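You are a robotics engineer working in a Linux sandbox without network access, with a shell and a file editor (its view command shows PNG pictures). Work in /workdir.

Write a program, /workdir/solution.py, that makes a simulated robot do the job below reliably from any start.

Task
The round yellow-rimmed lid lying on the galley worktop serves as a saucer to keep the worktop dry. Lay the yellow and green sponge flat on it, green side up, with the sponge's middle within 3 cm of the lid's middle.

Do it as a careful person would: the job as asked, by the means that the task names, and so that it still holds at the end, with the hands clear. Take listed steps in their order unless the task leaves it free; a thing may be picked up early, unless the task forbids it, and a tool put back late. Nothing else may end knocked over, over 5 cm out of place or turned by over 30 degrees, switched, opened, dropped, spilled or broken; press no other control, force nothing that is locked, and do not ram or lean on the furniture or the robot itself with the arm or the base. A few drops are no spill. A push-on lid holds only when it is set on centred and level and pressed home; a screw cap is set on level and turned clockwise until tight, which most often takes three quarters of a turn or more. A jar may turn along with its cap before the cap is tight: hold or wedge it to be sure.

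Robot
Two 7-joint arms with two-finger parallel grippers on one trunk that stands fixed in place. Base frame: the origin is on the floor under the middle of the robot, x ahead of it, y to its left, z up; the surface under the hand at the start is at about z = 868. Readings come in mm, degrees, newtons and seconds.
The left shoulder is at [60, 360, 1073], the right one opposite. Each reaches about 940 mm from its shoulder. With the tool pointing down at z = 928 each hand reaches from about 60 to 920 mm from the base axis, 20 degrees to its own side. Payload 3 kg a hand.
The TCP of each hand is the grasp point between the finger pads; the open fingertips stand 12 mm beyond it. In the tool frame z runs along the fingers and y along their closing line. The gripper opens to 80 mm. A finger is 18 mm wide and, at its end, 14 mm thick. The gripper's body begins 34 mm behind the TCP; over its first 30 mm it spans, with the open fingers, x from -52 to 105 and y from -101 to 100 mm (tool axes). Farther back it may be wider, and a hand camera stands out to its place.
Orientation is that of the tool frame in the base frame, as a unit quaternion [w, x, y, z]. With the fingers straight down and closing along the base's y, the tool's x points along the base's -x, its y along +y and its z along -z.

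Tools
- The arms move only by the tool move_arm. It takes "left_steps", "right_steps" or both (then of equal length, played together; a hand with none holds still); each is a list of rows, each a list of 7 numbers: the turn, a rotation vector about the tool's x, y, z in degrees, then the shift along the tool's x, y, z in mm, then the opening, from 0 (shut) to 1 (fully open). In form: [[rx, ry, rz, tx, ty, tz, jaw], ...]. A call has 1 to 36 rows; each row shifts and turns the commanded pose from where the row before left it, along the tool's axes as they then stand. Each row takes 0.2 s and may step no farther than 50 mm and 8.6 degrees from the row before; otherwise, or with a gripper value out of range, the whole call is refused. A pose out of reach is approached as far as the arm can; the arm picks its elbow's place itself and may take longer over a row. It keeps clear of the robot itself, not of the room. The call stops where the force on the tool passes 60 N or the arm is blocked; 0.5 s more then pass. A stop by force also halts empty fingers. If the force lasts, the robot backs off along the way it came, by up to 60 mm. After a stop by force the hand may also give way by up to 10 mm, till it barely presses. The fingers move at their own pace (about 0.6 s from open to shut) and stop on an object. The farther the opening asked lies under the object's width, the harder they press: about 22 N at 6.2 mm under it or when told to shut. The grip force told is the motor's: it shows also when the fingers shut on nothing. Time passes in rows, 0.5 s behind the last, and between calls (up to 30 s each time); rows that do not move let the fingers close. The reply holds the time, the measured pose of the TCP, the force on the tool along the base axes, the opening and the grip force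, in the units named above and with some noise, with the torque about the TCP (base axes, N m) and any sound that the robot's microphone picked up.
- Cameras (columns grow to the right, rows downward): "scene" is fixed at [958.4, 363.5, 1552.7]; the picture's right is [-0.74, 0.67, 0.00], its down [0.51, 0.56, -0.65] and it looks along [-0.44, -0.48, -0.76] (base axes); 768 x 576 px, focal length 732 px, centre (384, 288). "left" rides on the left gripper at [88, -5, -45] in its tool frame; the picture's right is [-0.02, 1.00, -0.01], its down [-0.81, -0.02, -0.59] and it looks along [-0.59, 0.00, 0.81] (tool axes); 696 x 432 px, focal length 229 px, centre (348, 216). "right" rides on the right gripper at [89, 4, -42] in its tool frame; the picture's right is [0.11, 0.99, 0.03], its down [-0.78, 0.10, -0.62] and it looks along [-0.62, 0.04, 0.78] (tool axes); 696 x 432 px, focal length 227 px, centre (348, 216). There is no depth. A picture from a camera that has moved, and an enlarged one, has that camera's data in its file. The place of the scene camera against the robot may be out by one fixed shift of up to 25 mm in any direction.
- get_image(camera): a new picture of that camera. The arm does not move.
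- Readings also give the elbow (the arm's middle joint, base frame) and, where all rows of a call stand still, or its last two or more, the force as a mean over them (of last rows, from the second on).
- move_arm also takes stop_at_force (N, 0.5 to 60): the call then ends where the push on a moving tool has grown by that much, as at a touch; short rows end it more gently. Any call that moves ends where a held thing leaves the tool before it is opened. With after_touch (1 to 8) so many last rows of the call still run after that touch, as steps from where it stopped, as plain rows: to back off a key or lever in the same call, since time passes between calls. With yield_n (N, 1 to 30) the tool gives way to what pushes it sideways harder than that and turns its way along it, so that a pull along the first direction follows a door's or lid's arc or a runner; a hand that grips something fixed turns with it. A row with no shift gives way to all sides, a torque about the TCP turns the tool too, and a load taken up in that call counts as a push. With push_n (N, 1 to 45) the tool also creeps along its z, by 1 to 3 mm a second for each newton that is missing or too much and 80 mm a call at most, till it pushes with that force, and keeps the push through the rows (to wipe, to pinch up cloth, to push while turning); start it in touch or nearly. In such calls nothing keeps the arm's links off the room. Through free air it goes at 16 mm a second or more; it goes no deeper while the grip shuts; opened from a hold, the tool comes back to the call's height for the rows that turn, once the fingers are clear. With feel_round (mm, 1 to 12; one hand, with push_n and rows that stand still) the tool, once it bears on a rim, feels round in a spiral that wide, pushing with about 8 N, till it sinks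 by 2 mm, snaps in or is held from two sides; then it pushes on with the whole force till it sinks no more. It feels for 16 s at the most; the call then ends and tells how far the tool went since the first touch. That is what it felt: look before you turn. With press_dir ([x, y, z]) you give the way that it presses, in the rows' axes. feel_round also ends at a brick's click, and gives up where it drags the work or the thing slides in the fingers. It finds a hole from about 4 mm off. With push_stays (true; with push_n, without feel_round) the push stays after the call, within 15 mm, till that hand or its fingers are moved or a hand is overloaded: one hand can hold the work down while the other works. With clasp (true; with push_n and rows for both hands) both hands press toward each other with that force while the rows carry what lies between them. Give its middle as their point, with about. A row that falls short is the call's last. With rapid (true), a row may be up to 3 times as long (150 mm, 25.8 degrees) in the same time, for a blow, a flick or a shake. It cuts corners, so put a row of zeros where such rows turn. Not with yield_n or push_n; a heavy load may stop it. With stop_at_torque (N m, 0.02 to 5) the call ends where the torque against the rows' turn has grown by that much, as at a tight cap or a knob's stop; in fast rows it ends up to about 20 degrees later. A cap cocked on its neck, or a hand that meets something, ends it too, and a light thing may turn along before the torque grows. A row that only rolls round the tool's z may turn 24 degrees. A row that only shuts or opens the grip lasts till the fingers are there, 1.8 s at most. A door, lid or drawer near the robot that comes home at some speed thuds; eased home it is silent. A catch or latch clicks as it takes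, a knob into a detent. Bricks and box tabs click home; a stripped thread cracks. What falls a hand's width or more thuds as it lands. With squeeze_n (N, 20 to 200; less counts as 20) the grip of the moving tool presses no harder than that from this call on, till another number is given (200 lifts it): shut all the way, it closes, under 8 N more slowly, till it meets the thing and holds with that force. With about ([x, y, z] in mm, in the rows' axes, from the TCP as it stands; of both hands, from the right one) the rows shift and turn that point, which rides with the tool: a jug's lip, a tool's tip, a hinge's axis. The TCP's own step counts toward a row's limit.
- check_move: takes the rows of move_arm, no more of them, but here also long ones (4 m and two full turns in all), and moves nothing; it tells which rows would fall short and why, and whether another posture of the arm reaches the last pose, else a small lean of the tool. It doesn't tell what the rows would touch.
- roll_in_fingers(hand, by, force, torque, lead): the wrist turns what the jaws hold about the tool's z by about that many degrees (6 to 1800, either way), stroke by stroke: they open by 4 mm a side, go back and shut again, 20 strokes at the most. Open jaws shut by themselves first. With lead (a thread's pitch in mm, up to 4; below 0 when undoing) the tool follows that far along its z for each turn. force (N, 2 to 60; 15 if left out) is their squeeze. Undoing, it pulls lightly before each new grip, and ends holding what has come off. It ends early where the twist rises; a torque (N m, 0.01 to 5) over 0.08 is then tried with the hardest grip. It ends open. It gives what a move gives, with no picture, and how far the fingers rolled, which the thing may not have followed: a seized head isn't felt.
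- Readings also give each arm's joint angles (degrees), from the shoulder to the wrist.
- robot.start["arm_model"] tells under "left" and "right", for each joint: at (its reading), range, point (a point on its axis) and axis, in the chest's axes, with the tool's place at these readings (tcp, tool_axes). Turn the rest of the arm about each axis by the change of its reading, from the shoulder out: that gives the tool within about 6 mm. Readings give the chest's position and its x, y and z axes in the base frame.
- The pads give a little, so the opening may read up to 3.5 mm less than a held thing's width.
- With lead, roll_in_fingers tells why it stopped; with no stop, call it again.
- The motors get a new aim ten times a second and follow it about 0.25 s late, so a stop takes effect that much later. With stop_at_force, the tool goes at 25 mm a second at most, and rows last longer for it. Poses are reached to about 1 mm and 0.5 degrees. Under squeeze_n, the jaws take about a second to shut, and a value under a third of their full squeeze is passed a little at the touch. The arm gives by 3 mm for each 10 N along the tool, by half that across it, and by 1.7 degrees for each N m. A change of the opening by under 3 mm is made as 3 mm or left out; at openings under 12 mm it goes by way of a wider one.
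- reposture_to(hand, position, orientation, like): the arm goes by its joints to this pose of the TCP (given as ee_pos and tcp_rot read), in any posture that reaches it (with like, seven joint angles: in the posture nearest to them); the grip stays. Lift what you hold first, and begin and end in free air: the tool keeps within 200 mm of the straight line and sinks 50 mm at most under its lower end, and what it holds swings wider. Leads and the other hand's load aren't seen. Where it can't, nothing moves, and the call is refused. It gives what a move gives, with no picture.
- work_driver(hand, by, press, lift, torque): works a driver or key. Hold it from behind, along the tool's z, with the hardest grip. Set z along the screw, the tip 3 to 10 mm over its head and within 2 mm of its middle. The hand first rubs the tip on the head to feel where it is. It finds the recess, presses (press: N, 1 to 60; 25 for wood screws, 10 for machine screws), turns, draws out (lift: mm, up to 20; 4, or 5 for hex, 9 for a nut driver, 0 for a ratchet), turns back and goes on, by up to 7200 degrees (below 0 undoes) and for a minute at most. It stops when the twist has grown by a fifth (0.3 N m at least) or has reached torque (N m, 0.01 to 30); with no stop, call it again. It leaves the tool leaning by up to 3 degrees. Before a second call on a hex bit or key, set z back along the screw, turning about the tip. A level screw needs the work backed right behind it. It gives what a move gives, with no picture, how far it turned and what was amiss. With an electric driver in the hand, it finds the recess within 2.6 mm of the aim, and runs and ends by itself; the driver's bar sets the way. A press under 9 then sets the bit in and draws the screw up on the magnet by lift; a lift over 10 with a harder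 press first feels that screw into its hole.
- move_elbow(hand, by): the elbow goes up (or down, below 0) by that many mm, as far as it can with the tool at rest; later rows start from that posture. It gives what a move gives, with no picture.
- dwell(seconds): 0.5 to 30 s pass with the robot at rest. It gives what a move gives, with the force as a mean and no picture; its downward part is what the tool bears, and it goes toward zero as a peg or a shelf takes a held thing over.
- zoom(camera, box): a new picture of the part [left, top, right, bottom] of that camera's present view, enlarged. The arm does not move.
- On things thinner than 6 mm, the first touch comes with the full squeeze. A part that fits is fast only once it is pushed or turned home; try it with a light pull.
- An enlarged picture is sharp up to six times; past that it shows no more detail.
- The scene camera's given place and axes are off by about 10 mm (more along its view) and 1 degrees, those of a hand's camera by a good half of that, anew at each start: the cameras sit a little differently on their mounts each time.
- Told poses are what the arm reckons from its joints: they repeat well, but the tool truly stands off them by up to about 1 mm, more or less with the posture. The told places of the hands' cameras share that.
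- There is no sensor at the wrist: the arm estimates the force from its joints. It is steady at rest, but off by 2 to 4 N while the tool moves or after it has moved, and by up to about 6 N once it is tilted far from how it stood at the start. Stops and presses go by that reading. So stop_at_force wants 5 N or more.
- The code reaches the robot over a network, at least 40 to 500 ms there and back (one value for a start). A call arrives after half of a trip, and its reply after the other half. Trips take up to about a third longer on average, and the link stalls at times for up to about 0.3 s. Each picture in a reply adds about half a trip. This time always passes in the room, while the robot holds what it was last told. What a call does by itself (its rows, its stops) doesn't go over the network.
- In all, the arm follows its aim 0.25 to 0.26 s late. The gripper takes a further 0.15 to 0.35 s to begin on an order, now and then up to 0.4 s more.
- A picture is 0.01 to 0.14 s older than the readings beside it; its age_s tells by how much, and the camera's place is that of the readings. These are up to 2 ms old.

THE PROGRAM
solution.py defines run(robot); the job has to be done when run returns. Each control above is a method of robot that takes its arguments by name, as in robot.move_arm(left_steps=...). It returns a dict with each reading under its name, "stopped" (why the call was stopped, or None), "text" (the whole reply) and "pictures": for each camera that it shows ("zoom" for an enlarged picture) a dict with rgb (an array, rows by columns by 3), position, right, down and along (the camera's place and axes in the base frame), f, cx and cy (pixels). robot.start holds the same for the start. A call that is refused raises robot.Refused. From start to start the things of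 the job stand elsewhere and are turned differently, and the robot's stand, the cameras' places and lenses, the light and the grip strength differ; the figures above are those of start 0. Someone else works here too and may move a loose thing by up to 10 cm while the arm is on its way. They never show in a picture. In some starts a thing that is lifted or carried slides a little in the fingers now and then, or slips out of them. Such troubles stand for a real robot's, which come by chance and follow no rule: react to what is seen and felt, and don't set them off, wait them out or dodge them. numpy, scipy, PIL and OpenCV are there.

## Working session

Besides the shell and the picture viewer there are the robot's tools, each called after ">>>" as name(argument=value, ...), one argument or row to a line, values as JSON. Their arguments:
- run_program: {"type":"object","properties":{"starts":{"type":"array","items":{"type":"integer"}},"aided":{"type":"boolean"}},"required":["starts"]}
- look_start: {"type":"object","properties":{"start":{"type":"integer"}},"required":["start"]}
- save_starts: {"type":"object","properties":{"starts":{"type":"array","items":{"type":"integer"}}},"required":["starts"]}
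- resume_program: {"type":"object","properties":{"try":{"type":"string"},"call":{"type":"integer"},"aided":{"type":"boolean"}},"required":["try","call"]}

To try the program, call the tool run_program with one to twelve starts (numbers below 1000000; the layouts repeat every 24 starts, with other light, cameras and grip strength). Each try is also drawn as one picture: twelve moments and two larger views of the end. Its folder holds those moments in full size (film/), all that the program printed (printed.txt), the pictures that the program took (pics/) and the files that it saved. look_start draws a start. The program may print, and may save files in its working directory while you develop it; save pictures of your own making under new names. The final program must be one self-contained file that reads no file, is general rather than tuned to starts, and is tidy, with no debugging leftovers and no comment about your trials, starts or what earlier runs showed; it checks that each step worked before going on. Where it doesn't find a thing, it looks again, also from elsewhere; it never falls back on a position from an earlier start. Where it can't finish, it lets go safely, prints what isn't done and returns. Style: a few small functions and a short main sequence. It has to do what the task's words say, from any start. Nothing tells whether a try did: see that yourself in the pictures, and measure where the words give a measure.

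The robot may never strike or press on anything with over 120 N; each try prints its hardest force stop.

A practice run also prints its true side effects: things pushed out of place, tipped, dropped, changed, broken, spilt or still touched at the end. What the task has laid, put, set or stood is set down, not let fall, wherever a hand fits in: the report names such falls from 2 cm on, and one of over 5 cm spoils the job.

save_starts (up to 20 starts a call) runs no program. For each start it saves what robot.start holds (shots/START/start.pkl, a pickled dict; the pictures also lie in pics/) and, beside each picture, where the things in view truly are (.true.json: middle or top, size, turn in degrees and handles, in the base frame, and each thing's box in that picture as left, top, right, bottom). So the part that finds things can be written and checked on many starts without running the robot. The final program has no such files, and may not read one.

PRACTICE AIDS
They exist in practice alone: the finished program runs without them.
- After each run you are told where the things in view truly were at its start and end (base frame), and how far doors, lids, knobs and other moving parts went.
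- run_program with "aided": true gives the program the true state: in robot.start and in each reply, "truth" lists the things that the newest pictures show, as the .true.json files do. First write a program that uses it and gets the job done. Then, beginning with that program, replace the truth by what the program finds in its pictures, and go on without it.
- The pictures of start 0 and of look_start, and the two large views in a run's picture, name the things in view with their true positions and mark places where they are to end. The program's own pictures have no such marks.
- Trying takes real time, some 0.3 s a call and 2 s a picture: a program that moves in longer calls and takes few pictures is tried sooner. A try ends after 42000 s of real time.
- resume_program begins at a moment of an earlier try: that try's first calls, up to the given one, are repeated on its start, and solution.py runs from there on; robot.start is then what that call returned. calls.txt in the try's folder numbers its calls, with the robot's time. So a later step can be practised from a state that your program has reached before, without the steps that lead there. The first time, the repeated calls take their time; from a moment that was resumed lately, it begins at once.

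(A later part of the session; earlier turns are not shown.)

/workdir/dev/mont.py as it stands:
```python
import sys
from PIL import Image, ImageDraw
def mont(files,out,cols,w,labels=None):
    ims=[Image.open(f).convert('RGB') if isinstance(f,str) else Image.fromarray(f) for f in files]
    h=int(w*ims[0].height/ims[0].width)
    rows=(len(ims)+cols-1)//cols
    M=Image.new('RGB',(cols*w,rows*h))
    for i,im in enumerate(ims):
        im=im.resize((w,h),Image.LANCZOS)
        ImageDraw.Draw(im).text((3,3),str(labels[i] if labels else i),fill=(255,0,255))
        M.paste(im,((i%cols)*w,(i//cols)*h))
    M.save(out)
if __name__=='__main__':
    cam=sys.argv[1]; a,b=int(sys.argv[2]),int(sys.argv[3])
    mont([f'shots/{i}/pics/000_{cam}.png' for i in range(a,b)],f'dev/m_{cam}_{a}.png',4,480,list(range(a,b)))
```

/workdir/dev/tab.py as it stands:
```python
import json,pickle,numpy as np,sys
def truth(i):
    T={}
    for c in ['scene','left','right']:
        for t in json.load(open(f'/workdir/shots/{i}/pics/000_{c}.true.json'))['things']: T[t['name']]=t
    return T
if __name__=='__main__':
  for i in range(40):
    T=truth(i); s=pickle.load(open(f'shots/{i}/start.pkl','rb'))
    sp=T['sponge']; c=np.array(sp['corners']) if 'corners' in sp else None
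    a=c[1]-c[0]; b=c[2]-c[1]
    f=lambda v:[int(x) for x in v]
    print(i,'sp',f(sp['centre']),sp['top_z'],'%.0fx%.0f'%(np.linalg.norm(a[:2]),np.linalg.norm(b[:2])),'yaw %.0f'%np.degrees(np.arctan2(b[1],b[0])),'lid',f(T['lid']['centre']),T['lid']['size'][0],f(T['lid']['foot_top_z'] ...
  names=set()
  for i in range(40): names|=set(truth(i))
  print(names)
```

View /workdir/dev/m_scene_20.png

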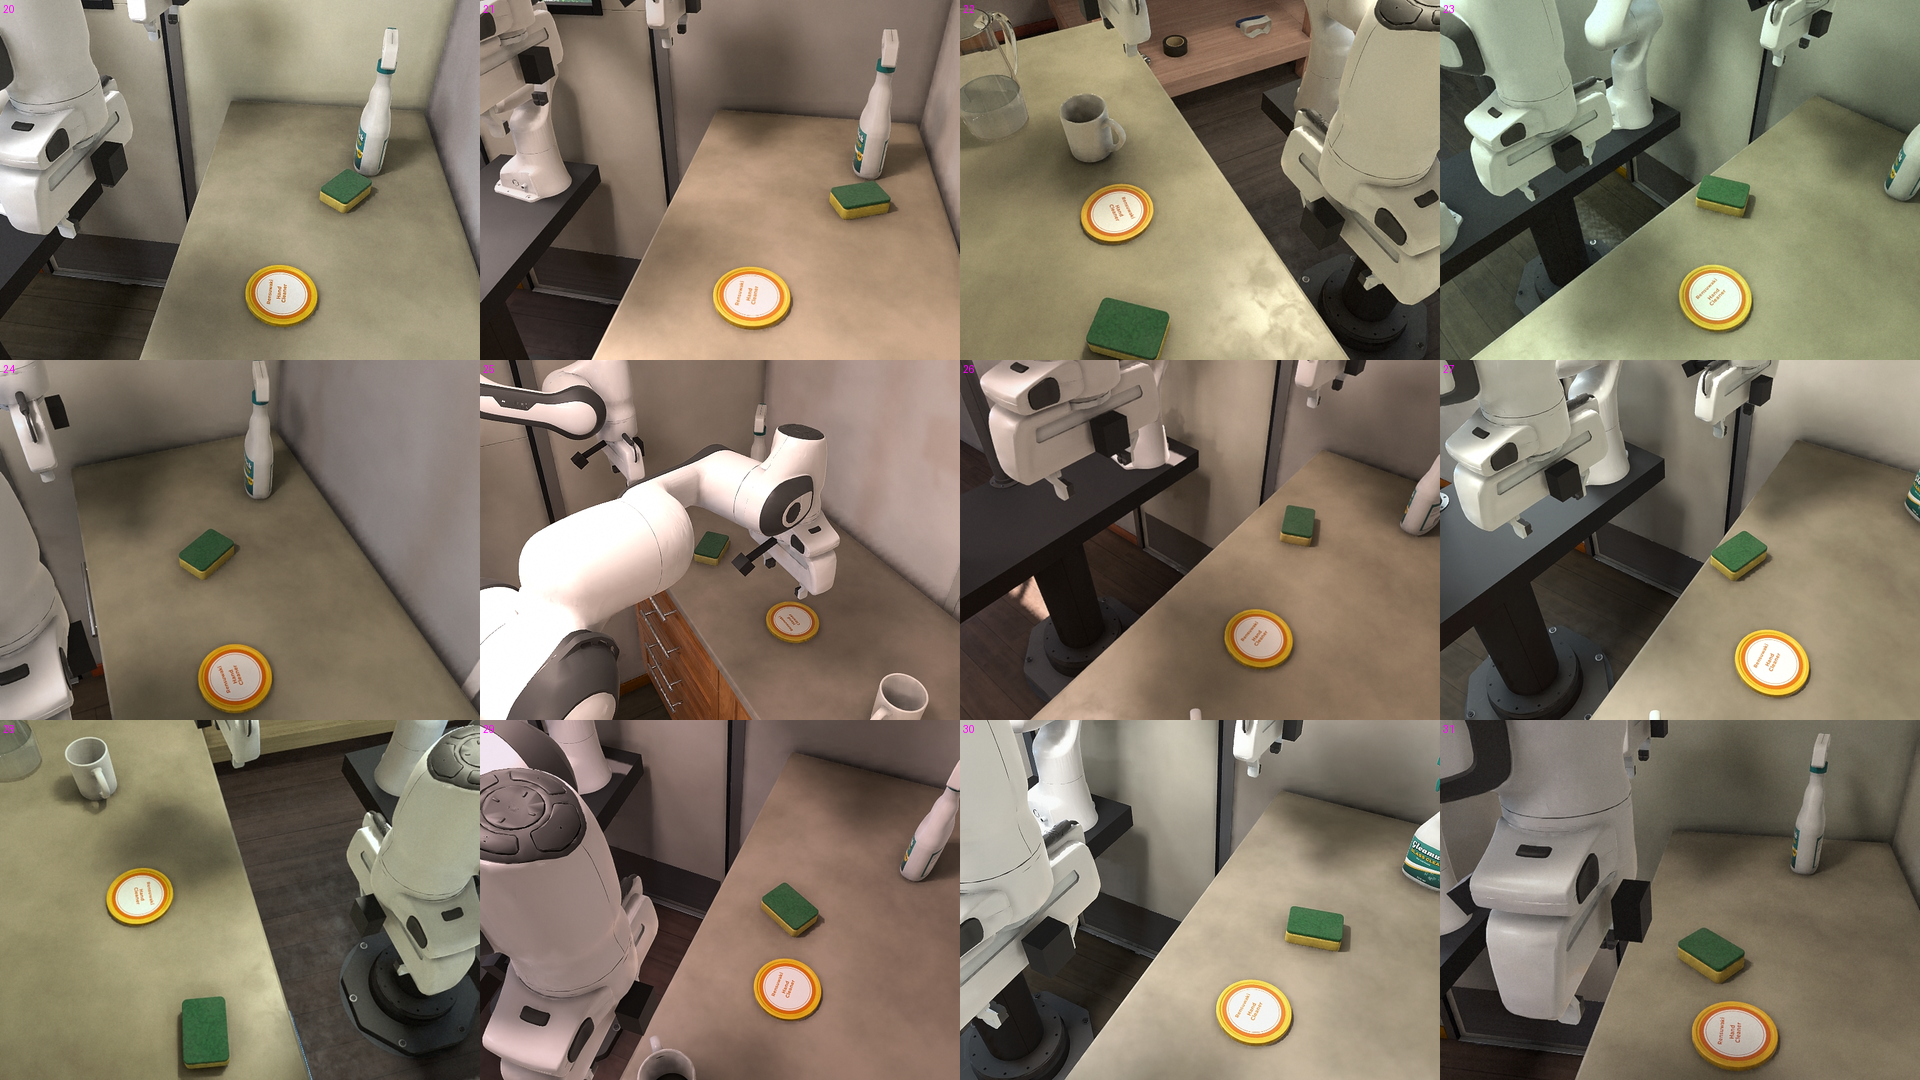

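View /workdir/dev/m_left_0.png

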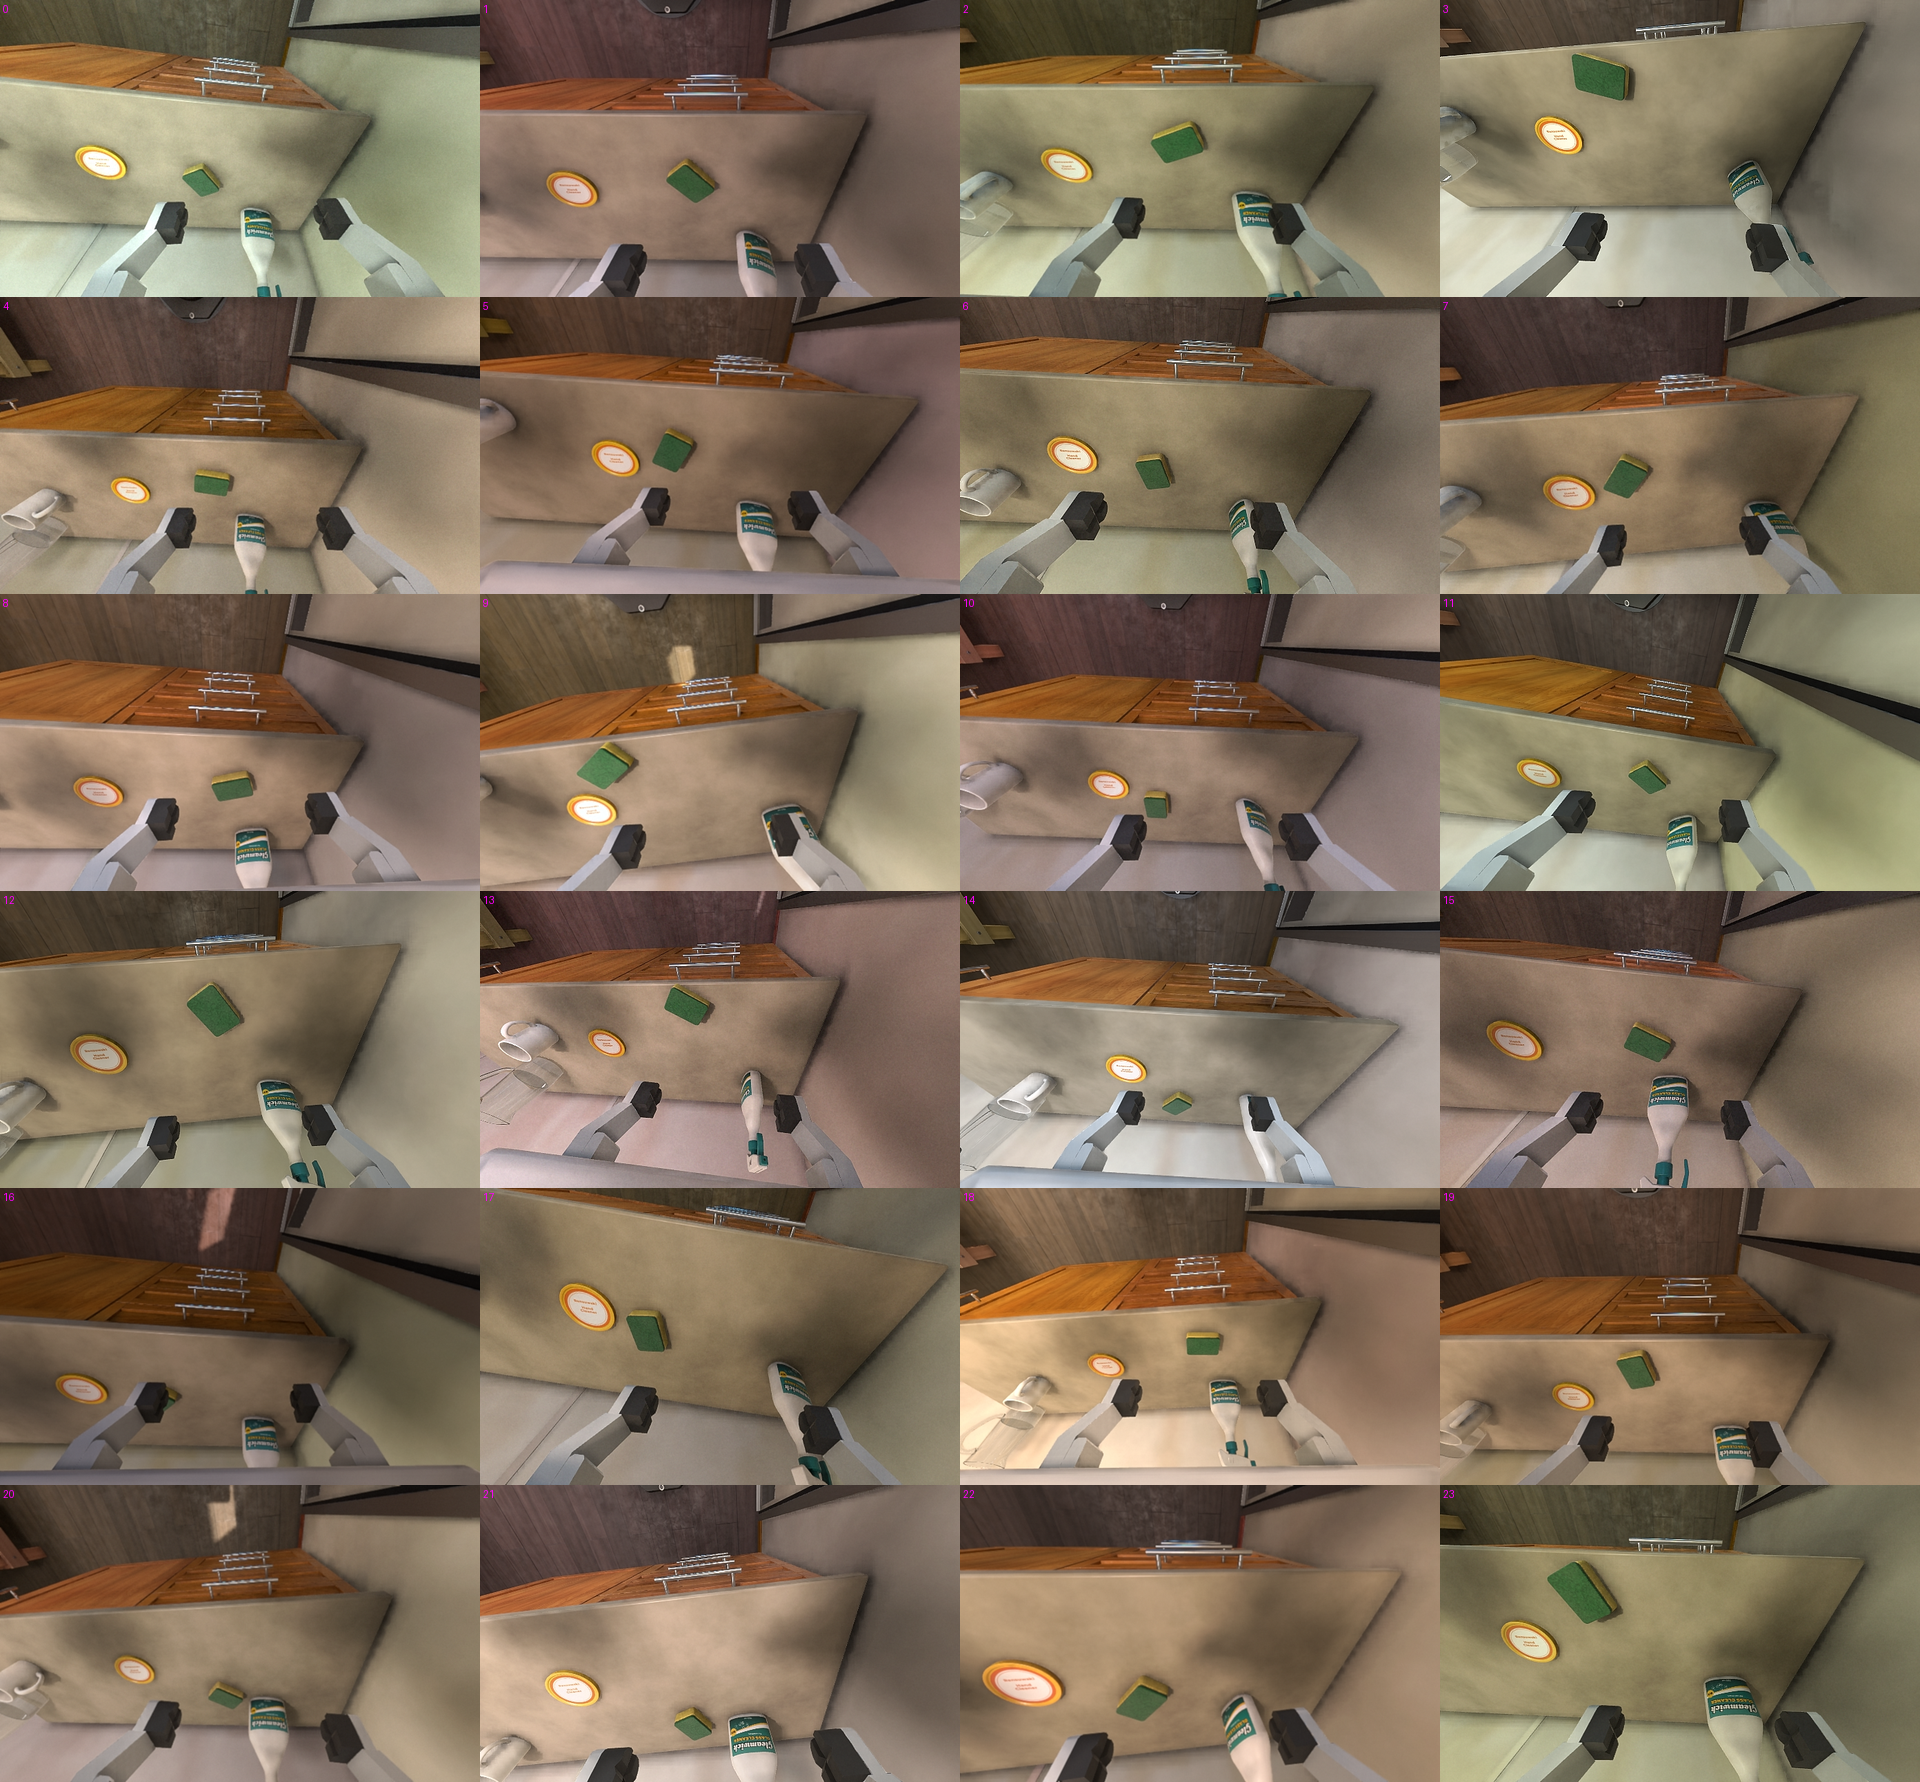

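```bash
cd /workdir; cat > dev/tab2.py <<'E'
import sys; sys.path.insert(0,'dev')
from tab import *
from scipy.spatial.transform import Rotation as Ro
np.set_printoptions(precision=2,suppress=True)
for i in range(30):
    T=truth(i); s=pickle.load(open(f'shots/{i}/start.pkl','rb'))
    if i+24<40: T={**truth(i+24),**T}
    q=s['left_tcp_rot']; R=Ro.from_quat(q[1:]+q[:1]).as_matrix(); p=s['pictures']['left']
    c=R.T@(p['position']-s['left_ee_pos']); a=R.T@p['along']
    sp=np.array(T['sponge']['centre']); lid=np.array(T['lid']['centre'])
    sh=np.array(s['chest position'])+s['arm_model']['left']['point'][0]
    shr=np.array(s['chest position'])+s['arm_model']['right']['point'][0]
    d=lambda a,b:int(np.linalg.norm((np.array(a)-b)[:2]))
    b=T.get('spray bottle') or T.get('spray bottle trigger')
    print(i,c.round(),a,p['f'],'sh-tab',round(sh[2]-T['lid']['foot_top_z'][0]),'tcp-tab',round(s['left_ee_pos'][2]-T['lid']['foot_top_z'][0]),'spL',d(sh,sp),'lidL',d(sh,lid),'lidR',d(shr,lid),'bot',d(b['centre'],sp) if b else None,'mug',d(T['mug']['centre'],lid) if 'mug' in T else None)
print([truth(i).get('spray bottle') for i in (20,21)], s['chest axes'], s['chest position'])
E
python dev/tab2.py; python -c "
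from PIL import Image
a=Image.open('shots/11/pics/000_scene.png').crop((180,0,600,420)); b=Image.open('shots/25/pics/000_scene.png').crop((100,0,620,420)); c=Image.open('shots/9/pics/000_scene.png').crop((0,130,420,550))
M=Image.new('RGB',(1360,420)); M.paste(a,(0,0)); M.paste(b,(420,0)); M.paste(c,(940,0)); M.save('dev/hands.png')"
```

```text
0 [ 89.  -6. -44.] [-0.59 -0.    0.81] 229.3 sh-tab 205 tcp-tab 264 spL 758 lidL 810 lidR 720 bot 242 mug 254
1 [ 87.   4. -44.] [-0.49 -0.04  0.87] 242.7 sh-tab 154 tcp-tab 282 spL 655 lidL 812 lidR 723 bot None mug 300
2 [ 88.  -3. -42.] [-0.6 -0.   0.8] 225.5 sh-tab 215 tcp-tab 231 spL 611 lidL 797 lidR 757 bot 272 mug 223
3 [ 92.  -3. -41.] [-0.59  0.    0.81] 229.9 sh-tab 231 tcp-tab 294 spL 523 lidL 717 lidR 777 bot 405 mug 226
4 [ 89.  -1. -41.] [-0.52 -0.07  0.85] 215.7 sh-tab 140 tcp-tab 284 spL 716 lidL 863 lidR 792 bot None mug 283
5 [ 90.   0. -39.] [-0.55 -0.04  0.83] 232.4 sh-tab 220 tcp-tab 243 spL 710 lidL 820 lidR 700 bot 294 mug 240
6 [ 84.   2. -41.] [-0.58  0.03  0.81] 263.7 sh-tab 204 tcp-tab 289 spL 761 lidL 815 lidR 773 bot 280 mug 225
7 [ 91.  -4. -46.] [-0.49  0.05  0.87] 216.1 sh-tab 189 tcp-tab 228 spL 691 lidL 796 lidR 799 bot 390 mug 231
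8 [ 90.  -4. -45.] [-0.56  0.01  0.83] 248.0 sh-tab 250 tcp-tab 235 spL 710 lidL 843 lidR 770 bot None mug 266
9 [ 94.   3. -46.] [-0.5   0.04  0.87] 241.3 sh-tab 214 tcp-tab 243 spL 588 lidL 753 lidR 788 bot 443 mug 228
10 [ 89.  -1. -42.] [-0.52 -0.03  0.85] 227.5 sh-tab 131 tcp-tab 298 spL 861 lidL 850 lidR 767 bot None mug 296
11 [ 85.   5. -40.] [-0.56  0.01  0.83] 214.6 sh-tab 158 tcp-tab 270 spL 672 lidL 822 lidR 738 bot 267 mug 351
12 [ 93.  -6. -44.] [-0.56  0.06  0.83] 236.8 sh-tab 106 tcp-tab 302 spL 555 lidL 756 lidR 759 bot 321 mug 257
13 [ 89.   3. -42.] [-0.62 -0.06  0.78] 229.7 sh-tab 219 tcp-tab 304 spL 511 lidL 737 lidR 778 bot 329 mug 200
14 [ 92.   4. -44.] [-0.6  -0.03  0.8 ] 211.9 sh-tab 113 tcp-tab 260 spL 913 lidL 820 lidR 758 bot 282 mug 314
15 [ 84.  -0. -41.] [-0.54  0.04  0.84] 212.1 sh-tab 153 tcp-tab 271 spL 685 lidL 860 lidR 741 bot 165 mug 291
16 [ 89.  -2. -46.] [-0.56  0.04  0.82] 242.4 sh-tab 231 tcp-tab 222 spL 813 lidL 868 lidR 779 bot 299 mug 317
17 [ 83.  -3. -42.] [-0.61 -0.03  0.79] 255.0 sh-tab 119 tcp-tab 304 spL 814 lidL 843 lidR 760 bot 377 mug 290
18 [ 88.  -6. -46.] [-0.63  0.02  0.78] 225.4 sh-tab 233 tcp-tab 290 spL 568 lidL 758 lidR 773 bot 237 mug 274
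19 [ 92.  -0. -44.] [-0.53 -0.01  0.85] 252.9 sh-tab 225 tcp-tab 265 spL 631 lidL 815 lidR 786 bot None mug 297
20 [ 89.  -3. -41.] [-0.58 -0.04  0.81] 248.6 sh-tab 154 tcp-tab 311 spL 804 lidL 777 lidR 848 bot None mug 346
21 [ 86.   1. -41.] [-0.5  -0.01  0.87] 251.1 sh-tab 121 tcp-tab 297 spL 905 lidL 865 lidR 744 bot None mug None
22 [ 86.   3. -41.] [-0.54  0.06  0.84] 235.0 sh-tab 114 tcp-tab 224 spL 791 lidL 829 lidR 724 bot 239 mug 162
23 [ 85.  -2. -44.] [-0.54 -0.03  0.84] 217.1 sh-tab 117 tcp-tab 262 spL 645 lidL 849 lidR 756 bot 405 mug 310
24 [ 86.  -1. -40.] [-0.57 -0.04  0.82] 247.0 sh-tab 205 tcp-tab 240 spL 758 lidL 810 lidR 720 bot 242 mug 254
25 [ 86.  -7. -41.] [-0.5   0.04  0.87] 238.3 sh-tab 154 tcp-tab 247 spL 655 lidL 812 lidR 723 bot None mug 300
26 [ 93.   4. -43.] [-0.52  0.03  0.86] 225.1 sh-tab 215 tcp-tab 267 spL 611 lidL 797 lidR 757 bot 272 mug 223
27 [ 91.   1. -41.] [-0.53  0.04  0.84] 252.6 sh-tab 231 tcp-tab 206 spL 523 lidL 717 lidR 777 bot 405 mug 226
28 [ 92.   5. -41.] [-0.62 -0.    0.79] 227.6 sh-tab 140 tcp-tab 213 spL 716 lidL 863 lidR 792 bot None mug 282
29 [ 93.   5. -46.] [-0.6  -0.05  0.8 ] 265.3 sh-tab 220 tcp-tab 307 spL 710 lidL 820 lidR 700 bot 294 mug 240
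[None, None] [[1.0, 0.0001, 0.0], [-0.0001, 1.0, 0.0], [0.0, 0.0, 1.0]] [0.2, -0.1, 1072.9]
```

View /workdir/dev/hands.png

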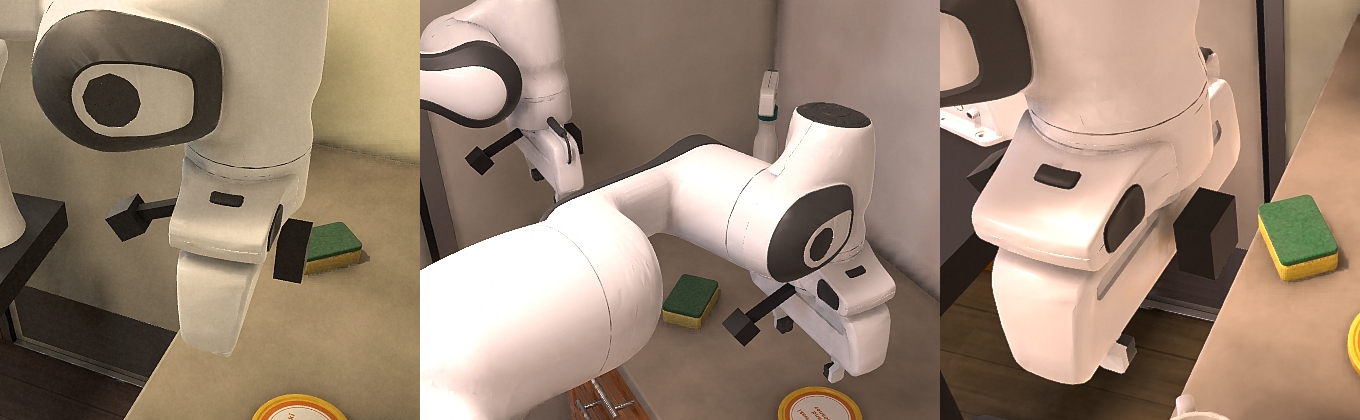

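```bash
cd /workdir; cat > solution.py <<'E'
import numpy as np
from scipy.spatial.transform import Rotation as Ro

def pose(r,h):
    q=r[h+'_tcp_rot']; return np.array(r[h+'_ee_pos']),Ro.from_quat(list(q[1:])+[q[0]]).as_matrix()
def rows(p0,R0,p1,R1,jaw,step=30):
    rv=Ro.from_matrix(R0.T@R1).as_rotvec()
    n=int(max(1,np.ceil(np.linalg.norm(p1-p0)/step),np.ceil(np.degrees(np.linalg.norm(rv))/8)))
    out=[]
    for i in range(n):
        R=R0@Ro.from_rotvec(rv*i/n).as_matrix()
        out.append([*map(float,np.degrees(rv/n)),*map(float,R.T@(p1-p0)/n),jaw])
    return out
def att(yaw,lean):
    return Ro.from_euler('ZY',[yaw,180-lean],degrees=True).as_matrix()
def run(robot):
    r=robot.start; h='left'
    T={t['name']:t for t in r['truth']}
    def go(p,R,jaw,step=30,**k):
        nonlocal r
        s=rows(*pose(r,h),np.array(p,float),R,jaw,step)
        c=robot.check_move(left_steps=s); print('CHECK',{a:b for a,b in c.items() if a!='pictures'})
        r=robot.move_arm(left_steps=s,**k)
        p1,R1=pose(r,h)
        print('MOVE',np.round(p),'err',(p1-p).round(1),np.degrees(Ro.from_matrix(R1.T@R).magnitude()).round(1),r['stopped'],list(r['pictures']),r['time'],r['left_finger_gap'],r['left_grip_force'],r['left_ft_force'],r['left_joint angles'])
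        for t in r.get('truth',[]):
            T[t['name']]=t
            if t['name'] in('sponge','lid'): print('   ',t['name'],t['centre'])
    sp=T['sponge']; c=np.array(sp['corners']); a=c[1]-c[0]; b=c[2]-c[1]
    l=a if np.linalg.norm(a[:2])>np.linalg.norm(b[:2]) else b
    yaw=(np.degrees(np.arctan2(l[1],l[0]))+90)%180-90
    R=att(yaw,12); p=np.array(sp['centre'])+[0,0,4]
    c=robot.check_move(left_steps=rows(*pose(r,h),np.array([950,100,950.]),R,1)); print(c['text'])
    go(p+[0,0,130],R,1)
    print(r['text'])
    x=robot.get_image(camera='left'); print(x.keys(),x['text'])
    go(p+[0,0,50],R,1); robot.get_image(camera='left')
    go(p,R,1,10); robot.get_image(camera='left')
    for j in (0.7,0.62,0.55):
        go(p,R,j)
    robot.get_image(camera='left')
    go(p+[0,0,35],R,j,10); robot.get_image(camera='left')
    q=np.array(T['lid']['centre']); q[2]=p[2]+9
    R=att(-34,12)
    go(q+[0,0,26],R,j,20); robot.get_image(camera='left'); robot.get_image(camera='right'); robot.get_image(camera='scene')
    go(q-[0,0,4],R,j,4,stop_at_force=6)
    go(pose(r,h)[0],R,1)
    go(q+[0,0,120],R,1,20); robot.get_image(camera='left')
E
```

```text
(no output)
```

>>> run_program(
  starts=[0],
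  aided=true,
)

```text
start 0: the program ran to its end; ended at 23 s after 32 calls; force stops 0; side effects: none; picture: runs/003_start0/film.png
truly, at the start (base frame, mm): sponge middle [789.0, 149.0, 883.0]; lid middle [730.0, -96.0, 872.0], turned 83.0 degrees; mug middle [631.0, -330.0, 913.0], turned 74.0 degrees; water jug middle [598.0, -493.0, 968.0], turned -93.0 degrees; top galley unit drawer middle [767.0, 219.0, 753.0], slid to 0.0 (shut 0.0, open 379.0); spray bottle trigger middle [988.0, 338.0, 1088.0], turned to -0.0 degrees (shut 0.0, open 20.0)
truly, at the end (base frame, mm): sponge middle [730.0, -97.0, 892.0]; lid middle [730.0, -96.0, 872.0], turned 83.0 degrees; mug middle [631.0, -330.0, 913.0], turned 74.0 degrees; water jug middle [598.0, -493.0, 968.0], turned -93.0 degrees; top galley unit drawer middle [767.0, 219.0, 753.0], slid to 0.0 (shut 0.0, open 379.0)
truly, parts that move: top galley unit drawer slides from 0 (shut) to 379 (open) mm: 0 at the start, 0 to 0 on the way, 0 at the end; spray bottle trigger turns from 0 (shut) to 20 (open) degrees: -0 at the start, -0 to -0 on the way, -0 at the end; second galley unit drawer slides from 0 (shut) to 379 (open) mm: 0 at the start, 0 to 0 on the way, 0 at the end; third galley unit drawer slides from 0 (shut) to 379 (open) mm: 0 at the start, 0 to 0 on the way, 0 at the end
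open': [0.0, 379.0]}]}
MOVE [730. -96. 892.] err [-0.5 -0.7  2.2] 0.4 None [] 18.5 43.5 5.8 [1.1, 1.2, 5.2] [23.2, 55.6, 17.6, 64.4, -18.3, 50.0, 8.1]
    sponge [730.0, -97.0, 892.0]
    lid [730.0, -96.0, 872.0]
CHECK {'stopped': None, 'text': 'every row is in reach', 'every row is in reach': '', 'truth': [{'name': 'sponge', 'centre': [730.0, -97.0, 892.0], 'corners': [[678.0, -97.0, 905.0], [748.0, -145.0, 880.0], [781.0, -97.0, 880.0], [712.0, -49.0, 895.0]], 'top_z': 908.0}, {'name': 'lid', 'centre': [730.0, -96.0, 872.0], 'size': [113.0, 113.0, 9.0], 'yaw': 83.0, 'tilt': 0, 'foot_top_z': [868.0, 877.0]}, {'name': 'mug', 'centre': [631.0, -330.0, 913.0], 'size': [111.0, 75.0, 91.0], 'yaw': 74.0, 'tilt': 0, 'foot_top_z': [868.0, 959.0], 'handles': [[645.0, -280.0, 921.0]]}, {'name': 'water jug', 'centre': [598.0, -493.0, 968.0], 'size': [168.0, 114.0, 202.0], 'yaw': -93.0, 'tilt': 0, 'foot_top_z': [868.0, 1069.0], 'handles': [[594.0, -570.0, 996.0]]}, {'name': 'second galley unit drawer', 'centre': [767.0, 219.0, 615.0], 'handles': [[568.0, 243.0, 630.0]], 'moves': 'slides', 'axis': [-0.99, 0.12, 0.0], 'now': 0.0, 'shut_open': [0.0, 379.0]}]}
MOVE [730. -97. 894.] err [-0.1  0.1 -2.5] 0.4 None [] 19.9 79.7 0.0 [0.7, 1.5, 1.2] [23.5, 56.1, 17.4, 63.7, -18.3, 50.7, 8.5]
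    sponge [730.0, -97.0, 892.0]
    lid [730.0, -96.0, 872.0]
CHECK {'stopped': None, 'text': 'every row is in reach', 'every row is in reach': '', 'truth': [{'name': 'sponge', 'centre': [730.0, -97.0, 892.0], 'corners': [[678.0, -96.0, 880.0], [749.0, -145.0, 905.0], [781.0, -97.0, 905.0], [710.0, -49.0, 905.0]], 'top_z': 907.0}, {'name': 'lid', 'centre': [730.0, -96.0, 872.0], 'size': [113.0, 113.0, 9.0], 'yaw': 83.0, 'tilt': 0, 'foot_top_z': [868.0, 877.0]}, {'name': 'mug', 'centre': [631.0, -330.0, 913.0], 'size': [111.0, 75.0, 91.0], 'yaw': 74.0, 'tilt': 0, 'foot_top_z': [868.0, 959.0], 'handles': [[645.0, -280.0, 921.0]]}, {'name': 'water jug', 'centre': [598.0, -493.0, 968.0], 'size': [168.0, 114.0, 202.0], 'yaw': -93.0, 'tilt': 0, 'foot_top_z': [868.0, 1069.0], 'handles': [[594.0, -570.0, 996.0]]}, {'name': 'second galley unit drawer', 'centre': [767.0, 219.0, 615.0], 'handles': [[568.0, 243.0, 630.0]], 'moves': 'slides', 'axis': [-0.99, 0.12, 0.0], 'now': 0.0, 'shut_open': [0.0, 379.0]}]}
MOVE [ 730.  -96. 1016.] err [0.6 0.7 0.1] 0.5 None [] 22.5 79.7 0.0 [0.8, 1.0, -0.1] [15.9, 52.6, 33.8, 56.3, -28.8, 66.1, 10.6]
    sponge [730.0, -97.0, 892.0]
    lid [730.0, -96.0, 872.0]
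```

```bash
cd /workdir; grep -v '^CHECK' runs/003_start0/printed.txt | cut -c1-420; ls runs/003_start0 runs/003_start0/pics; python -c "
import sys,glob; sys.path.insert(0,'dev')
from mont import mont
f=sorted(glob.glob('runs/003_start0/pics/*.png')); f=[x for x in f if '000_' not in x and 'scene' not in x]; mont(f,'dev/t.png',3,600,[x[-13:] for x in f])"
```

```text
left hand would fall short: row 13, 14, 15, 16 (row 13: the arm is stretched; short by 26.0 mm and 2.0 degrees; no clear posture reaches the last pose from here)
MOVE [ 789.  149. 1017.] err [ 0.  -0.1 -0.3] 0.4 None [] 2.8 80.0 0.1 [1.3, 0.3, 1.5] [14.8, 36.9, 4.2, 75.4, -12.3, 59.9, 48.9]
    sponge [789.0, 149.0, 883.0]
    lid [730.0, -96.0, 872.0]
time: 2.8
left_ee_pos: [789.0, 148.9, 1016.7]
left_tcp_rot: [0.099, -0.22, 0.97, 0.024]
left_ft_force: [1.3, 0.3, 1.5]
left_moment: [0.14, 0.28, -0.12]
left_finger_gap: 80.0
left_grip_force: 0.1
left_joint angles: [14.8, 36.9, 4.2, 75.4, -12.3, 59.9, 48.9]
left_elbow: [305.0, 289.1, 1276.1]
right_ee_pos: [625.9, -215.4, 1158.8]
right_tcp_rot: [0.001, -0.002, 1.0, -0.002]
right_ft_force: [-1.0, 1.2, 0.3]
right_moment: [-0.06, -0.13, 0.06]
right_finger_gap: 80.0
right_grip_force: 0.0
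right_joint angles: [9.4, 3.9, 5.1, 100.7, -0.6, 75.3, 14.6]
right_elbow: [161.0, -336.2, 1382.9]
left joints allow a turn about the tool's z of: [270.0, -80.0]
chest position: [-0.1, 0.1, 1073.1]
chest axes: [[1.0, 0.0, 0.0002], [0.0, 1.0, 0.0], [-0.0002, 0.0, 1.0]]
dict_keys(['stopped', 'text', 'taken', 'truth', 'pictures']) taken
MOVE [789. 149. 937.] err [0.5 0.1 0.3] 0.6 None [] 4.3 80.0 0.0 [-0.1, -0.1, 1.4] [15.2, 41.0, 3.2, 80.5, -13.6, 50.0, 50.9]
    sponge [789.0, 149.0, 883.0]
    lid [730.0, -96.0, 872.0]
MOVE [789. 149. 887.] err [-0.3  0.2 -0.6] 0.3 None [] 6.4 80.0 0.1 [1.0, 1.1, 2.2] [15.3, 45.2, 2.7, 81.0, -14.0, 45.8, 51.2]
    sponge [789.0, 149.0, 883.0]
    lid [730.0, -96.0, 872.0]
MOVE [789. 149. 887.] err [-0.3  0.1 -0.4] 0.2 None [] 8.0 57.0 1.8 [1.3, 1.5, 2.3] [15.5, 45.2, 2.6, 80.9, -13.9, 45.9, 51.7]
    sponge [789.0, 149.0, 883.0]
    lid [730.0, -96.0, 872.0]
MOVE [789. 149. 887.] err [ 0.5 -0.6  0.1] 0.3 None [] 9.4 49.0 4.5 [0.7, 0.9, 2.1] [15.4, 45.3, 2.7, 80.7, -13.9, 46.0, 51.2]
    sponge [789.0, 148.0, 884.0]
    lid [730.0, -96.0, 872.0]
MOVE [789. 149. 887.] err [-0.2  0.1  0.2] 0.5 stopped in row 1 (left hand): the held thing left the tool; the commanded pose is now the measured one [] 10.5 43.5 5.5 [0.6, 0.8, 1.5] [15.2, 45.2, 2.9, 80.7, -13.5, 46.3, 51.3]
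    sponge [789.0, 149.0, 884.0]
    lid [730.0, -96.0, 872.0]
MOVE [789. 149. 922.] err [-0.2  0.5  0.2] 0.2 None [] 12.2 43.5 5.1 [0.7, 0.7, 0.1] [15.4, 42.2, 2.8, 80.6, -13.3, 49.2, 50.9]
    sponge [789.0, 149.0, 918.0]
    lid [730.0, -96.0, 872.0]
MOVE [730. -96. 922.] err [ 0.  -0.4  0. ] 0.3 None [] 15.7 43.5 5.4 [0.8, 1.4, 0.6] [23.0, 53.7, 18.2, 63.6, -18.0, 52.9, 7.7]
    sponge [730.0, -97.0, 918.0]
    lid [730.0, -96.0, 872.0]
MOVE [730. -96. 892.] err [-0.5 -0.7  2.2] 0.4 None [] 18.5 43.5 5.8 [1.1, 1.2, 5.2] [23.2, 55.6, 17.6, 64.4, -18.3, 50.0, 8.1]
    sponge [730.0, -97.0, 892.0]
    lid [730.0, -96.0, 872.0]
MOVE [730. -97. 894.] err [-0.1  0.1 -2.5] 0.4 None [] 19.9 79.7 0.0 [0.7, 1.5, 1.2] [23.5, 56.1, 17.4, 63.7, -18.3, 50.7, 8.5]
    sponge [730.0, -97.0, 892.0]
    lid [730.0, -96.0, 872.0]
MOVE [ 730.  -96. 1016.] err [0.6 0.7 0.1] 0.5 None [] 22.5 79.7 0.0 [0.8, 1.0, -0.1] [15.9, 52.6, 33.8, 56.3, -28.8, 66.1, 10.6]
    sponge [730.0, -97.0, 892.0]
    lid [730.0, -96.0, 872.0]
runs/003_start0:
calls.txt
film
film.png
pics
printed.txt
solution.py

runs/003_start0/pics:
000_left.json
000_left.png
000_right.json
000_right.png
000_scene.json
000_scene.png
004_left.json
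004_left.png
007_left.json
007_left.png
011_left.json
011_left.png
018_left.json
018_left.png
022_left.json
022_left.png
025_left.json
025_left.png
026_right.json
026_right.png
027_scene.json
027_scene.png
035_left.json
035_left.png
```

View /workdir/dev/t.png

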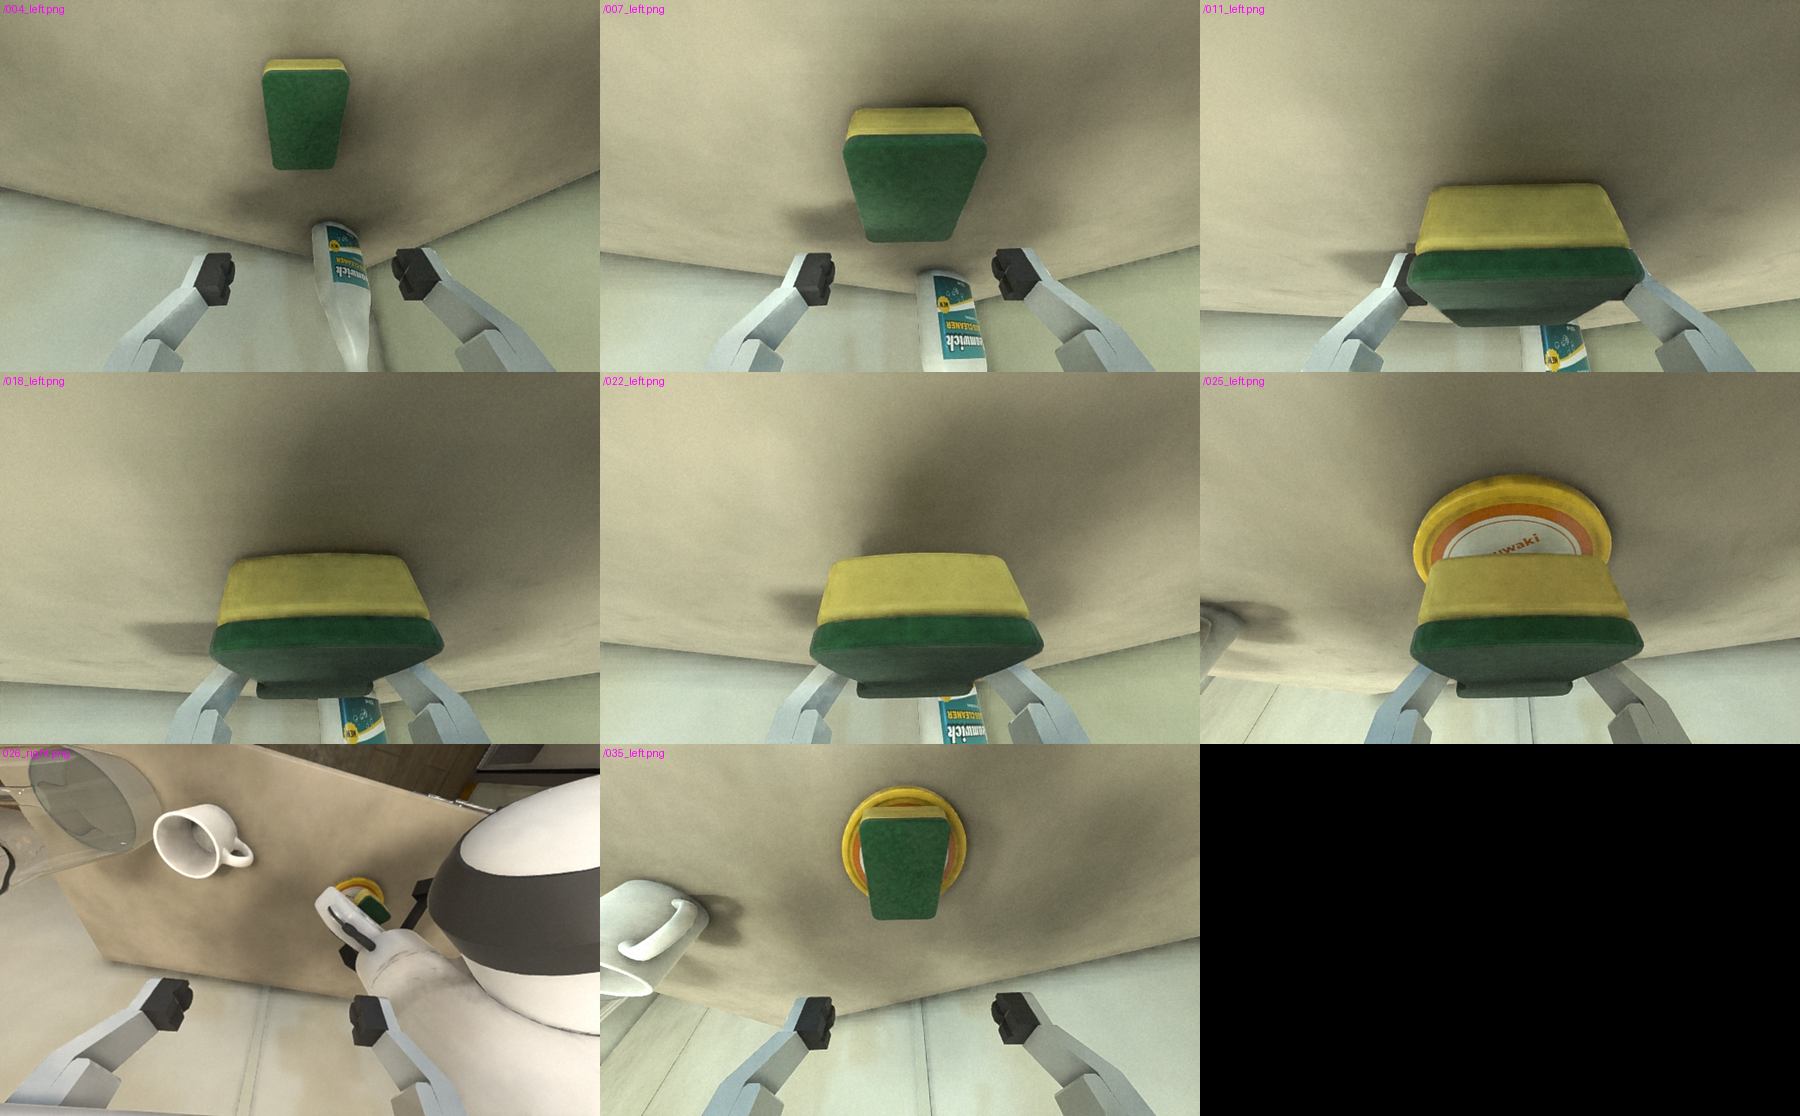

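```bash
cd /workdir; cat > dev/col.py <<'E'
import sys; sys.path.insert(0,'dev')
from tab import *
import cv2
from scipy.spatial.transform import Rotation as Ro
np.set_printoptions(precision=2,suppress=True,linewidth=150)
def proj(p,X):
    d=np.atleast_2d(X)-p['position']; z=d@p['along']
    return np.c_[p['cx']+p['f']*(d@p['right'])/z,p['cy']+p['f']*(d@p['down'])/z]
S={k:[] for k in['green','lidy','table','teal','spy']}
pads=[]
for i in range(40):
    T=truth(i); s=pickle.load(open(f'shots/{i}/start.pkl','rb'))
    for c,p in s['pictures'].items():
        im=cv2.GaussianBlur(p['rgb'].astype(np.float32),(0,0),1)+1
        g=im.mean(2); ref=np.median((im/g[...,None])[g>np.median(g)],0)
        im=im/ref
        hsv=cv2.cvtColor(im/255,cv2.COLOR_RGB2HSV)
        bx={t['name']:t.get('box') for t in json.load(open(f'shots/{i}/pics/000_{c}.true.json'))['things']}
        def crop(b): return hsv[b[1]:b[3],b[0]:b[2]].reshape(-1,3)
        if bx.get('sponge'):
            x=crop(bx['sponge']); m=(x[:,0]>85)&(x[:,0]<200)&(x[:,1]>.25)
            if m.sum()>100:S['green'].append(np.median(x[m],0))
            m=(x[:,0]>30)&(x[:,0]<80)&(x[:,1]>.35)
            if m.sum()>50:S['spy'].append(np.median(x[m],0))
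        if bx.get('lid'):
            x=crop(bx['lid']); m=(x[:,0]>33)&(x[:,0]<80)&(x[:,1]>.4)
            if m.sum()>100:S['lidy'].append(np.median(x[m],0))
        u=proj(p,(np.array(T['lid']['centre'])+T['sponge']['centre'])/2)[0].astype(int)
        if 0<u[0]<690 and 0<u[1]<430:S['table'].append(hsv[u[1],u[0]])
        h2=hsv.copy()
        if bx.get('sponge'): b=bx['sponge']; h2[max(0,b[1]-5):b[3]+5,max(0,b[0]-5):b[2]+5]=0
        m=(h2[...,0]>120)&(h2[...,0]<215)&(h2[...,1]>.45)&(h2[...,2]>.15)
        if m.sum()>150:S['teal'].append(np.median(h2[m],0))
for k,v in S.items(): print(k,len(v)); print(np.percentile(v,[0,3,25,50,75,97,100],axis=0).T)
# rectified views
ims=[]
for i in (15,20,21,22):
    T=truth(i); s=pickle.load(open(f'shots/{i}/start.pkl','rb')); z=T['lid']['foot_top_z'][0]
    X,Y=np.meshgrid(np.arange(1200,450,-2.5),np.arange(750,-650,-2.5),indexing='ij')
    for c,p in s['pictures'].items():
        u=proj(p,np.c_[X.ravel(),Y.ravel(),np.full(X.size,z)]).reshape(*X.shape,2).astype(np.float32)
        ims.append(cv2.remap(p['rgb'],u,None,cv2.INTER_LINEAR))
from mont import mont
mont(ims,'dev/t.png',3,560)
E
python dev/col.py
```

```text
green 117
[[124.46 128.22 137.92 141.95 147.86 157.5  170.73]
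 [  0.26   0.27   0.31   0.35   0.4    0.45   0.47]
 [  0.25   0.29   0.34   0.37   0.41   0.48   0.54]]
lidy 120
[[40.01 41.22 43.41 45.88 47.6  51.21 56.19]
 [ 0.51  0.53  0.63  0.68  0.73  0.82  0.87]
 [ 0.43  0.47  0.61  0.68  0.78  0.87  0.91]]
table 118
[[  0.17  12.29  33.85  41.2   48.24 281.38 353.84]
 [  0.     0.01   0.04   0.08   0.13   0.32   0.8 ]
 [  0.24   0.33   0.5    0.57   0.6    0.71   0.76]]
teal 86
[[177.62 179.02 187.23 190.34 193.75 197.8  202.11]
 [  0.49   0.5    0.53   0.55   0.57   0.61   0.63]
 [  0.19   0.21   0.3    0.36   0.41   0.47   0.53]]
spy 118
[[42.91 45.01 48.7  50.6  52.77 57.79 59.93]
 [ 0.36  0.38  0.43  0.46  0.51  0.59  0.63]
 [ 0.27  0.31  0.39  0.44  0.52  0.6   0.66]]
```

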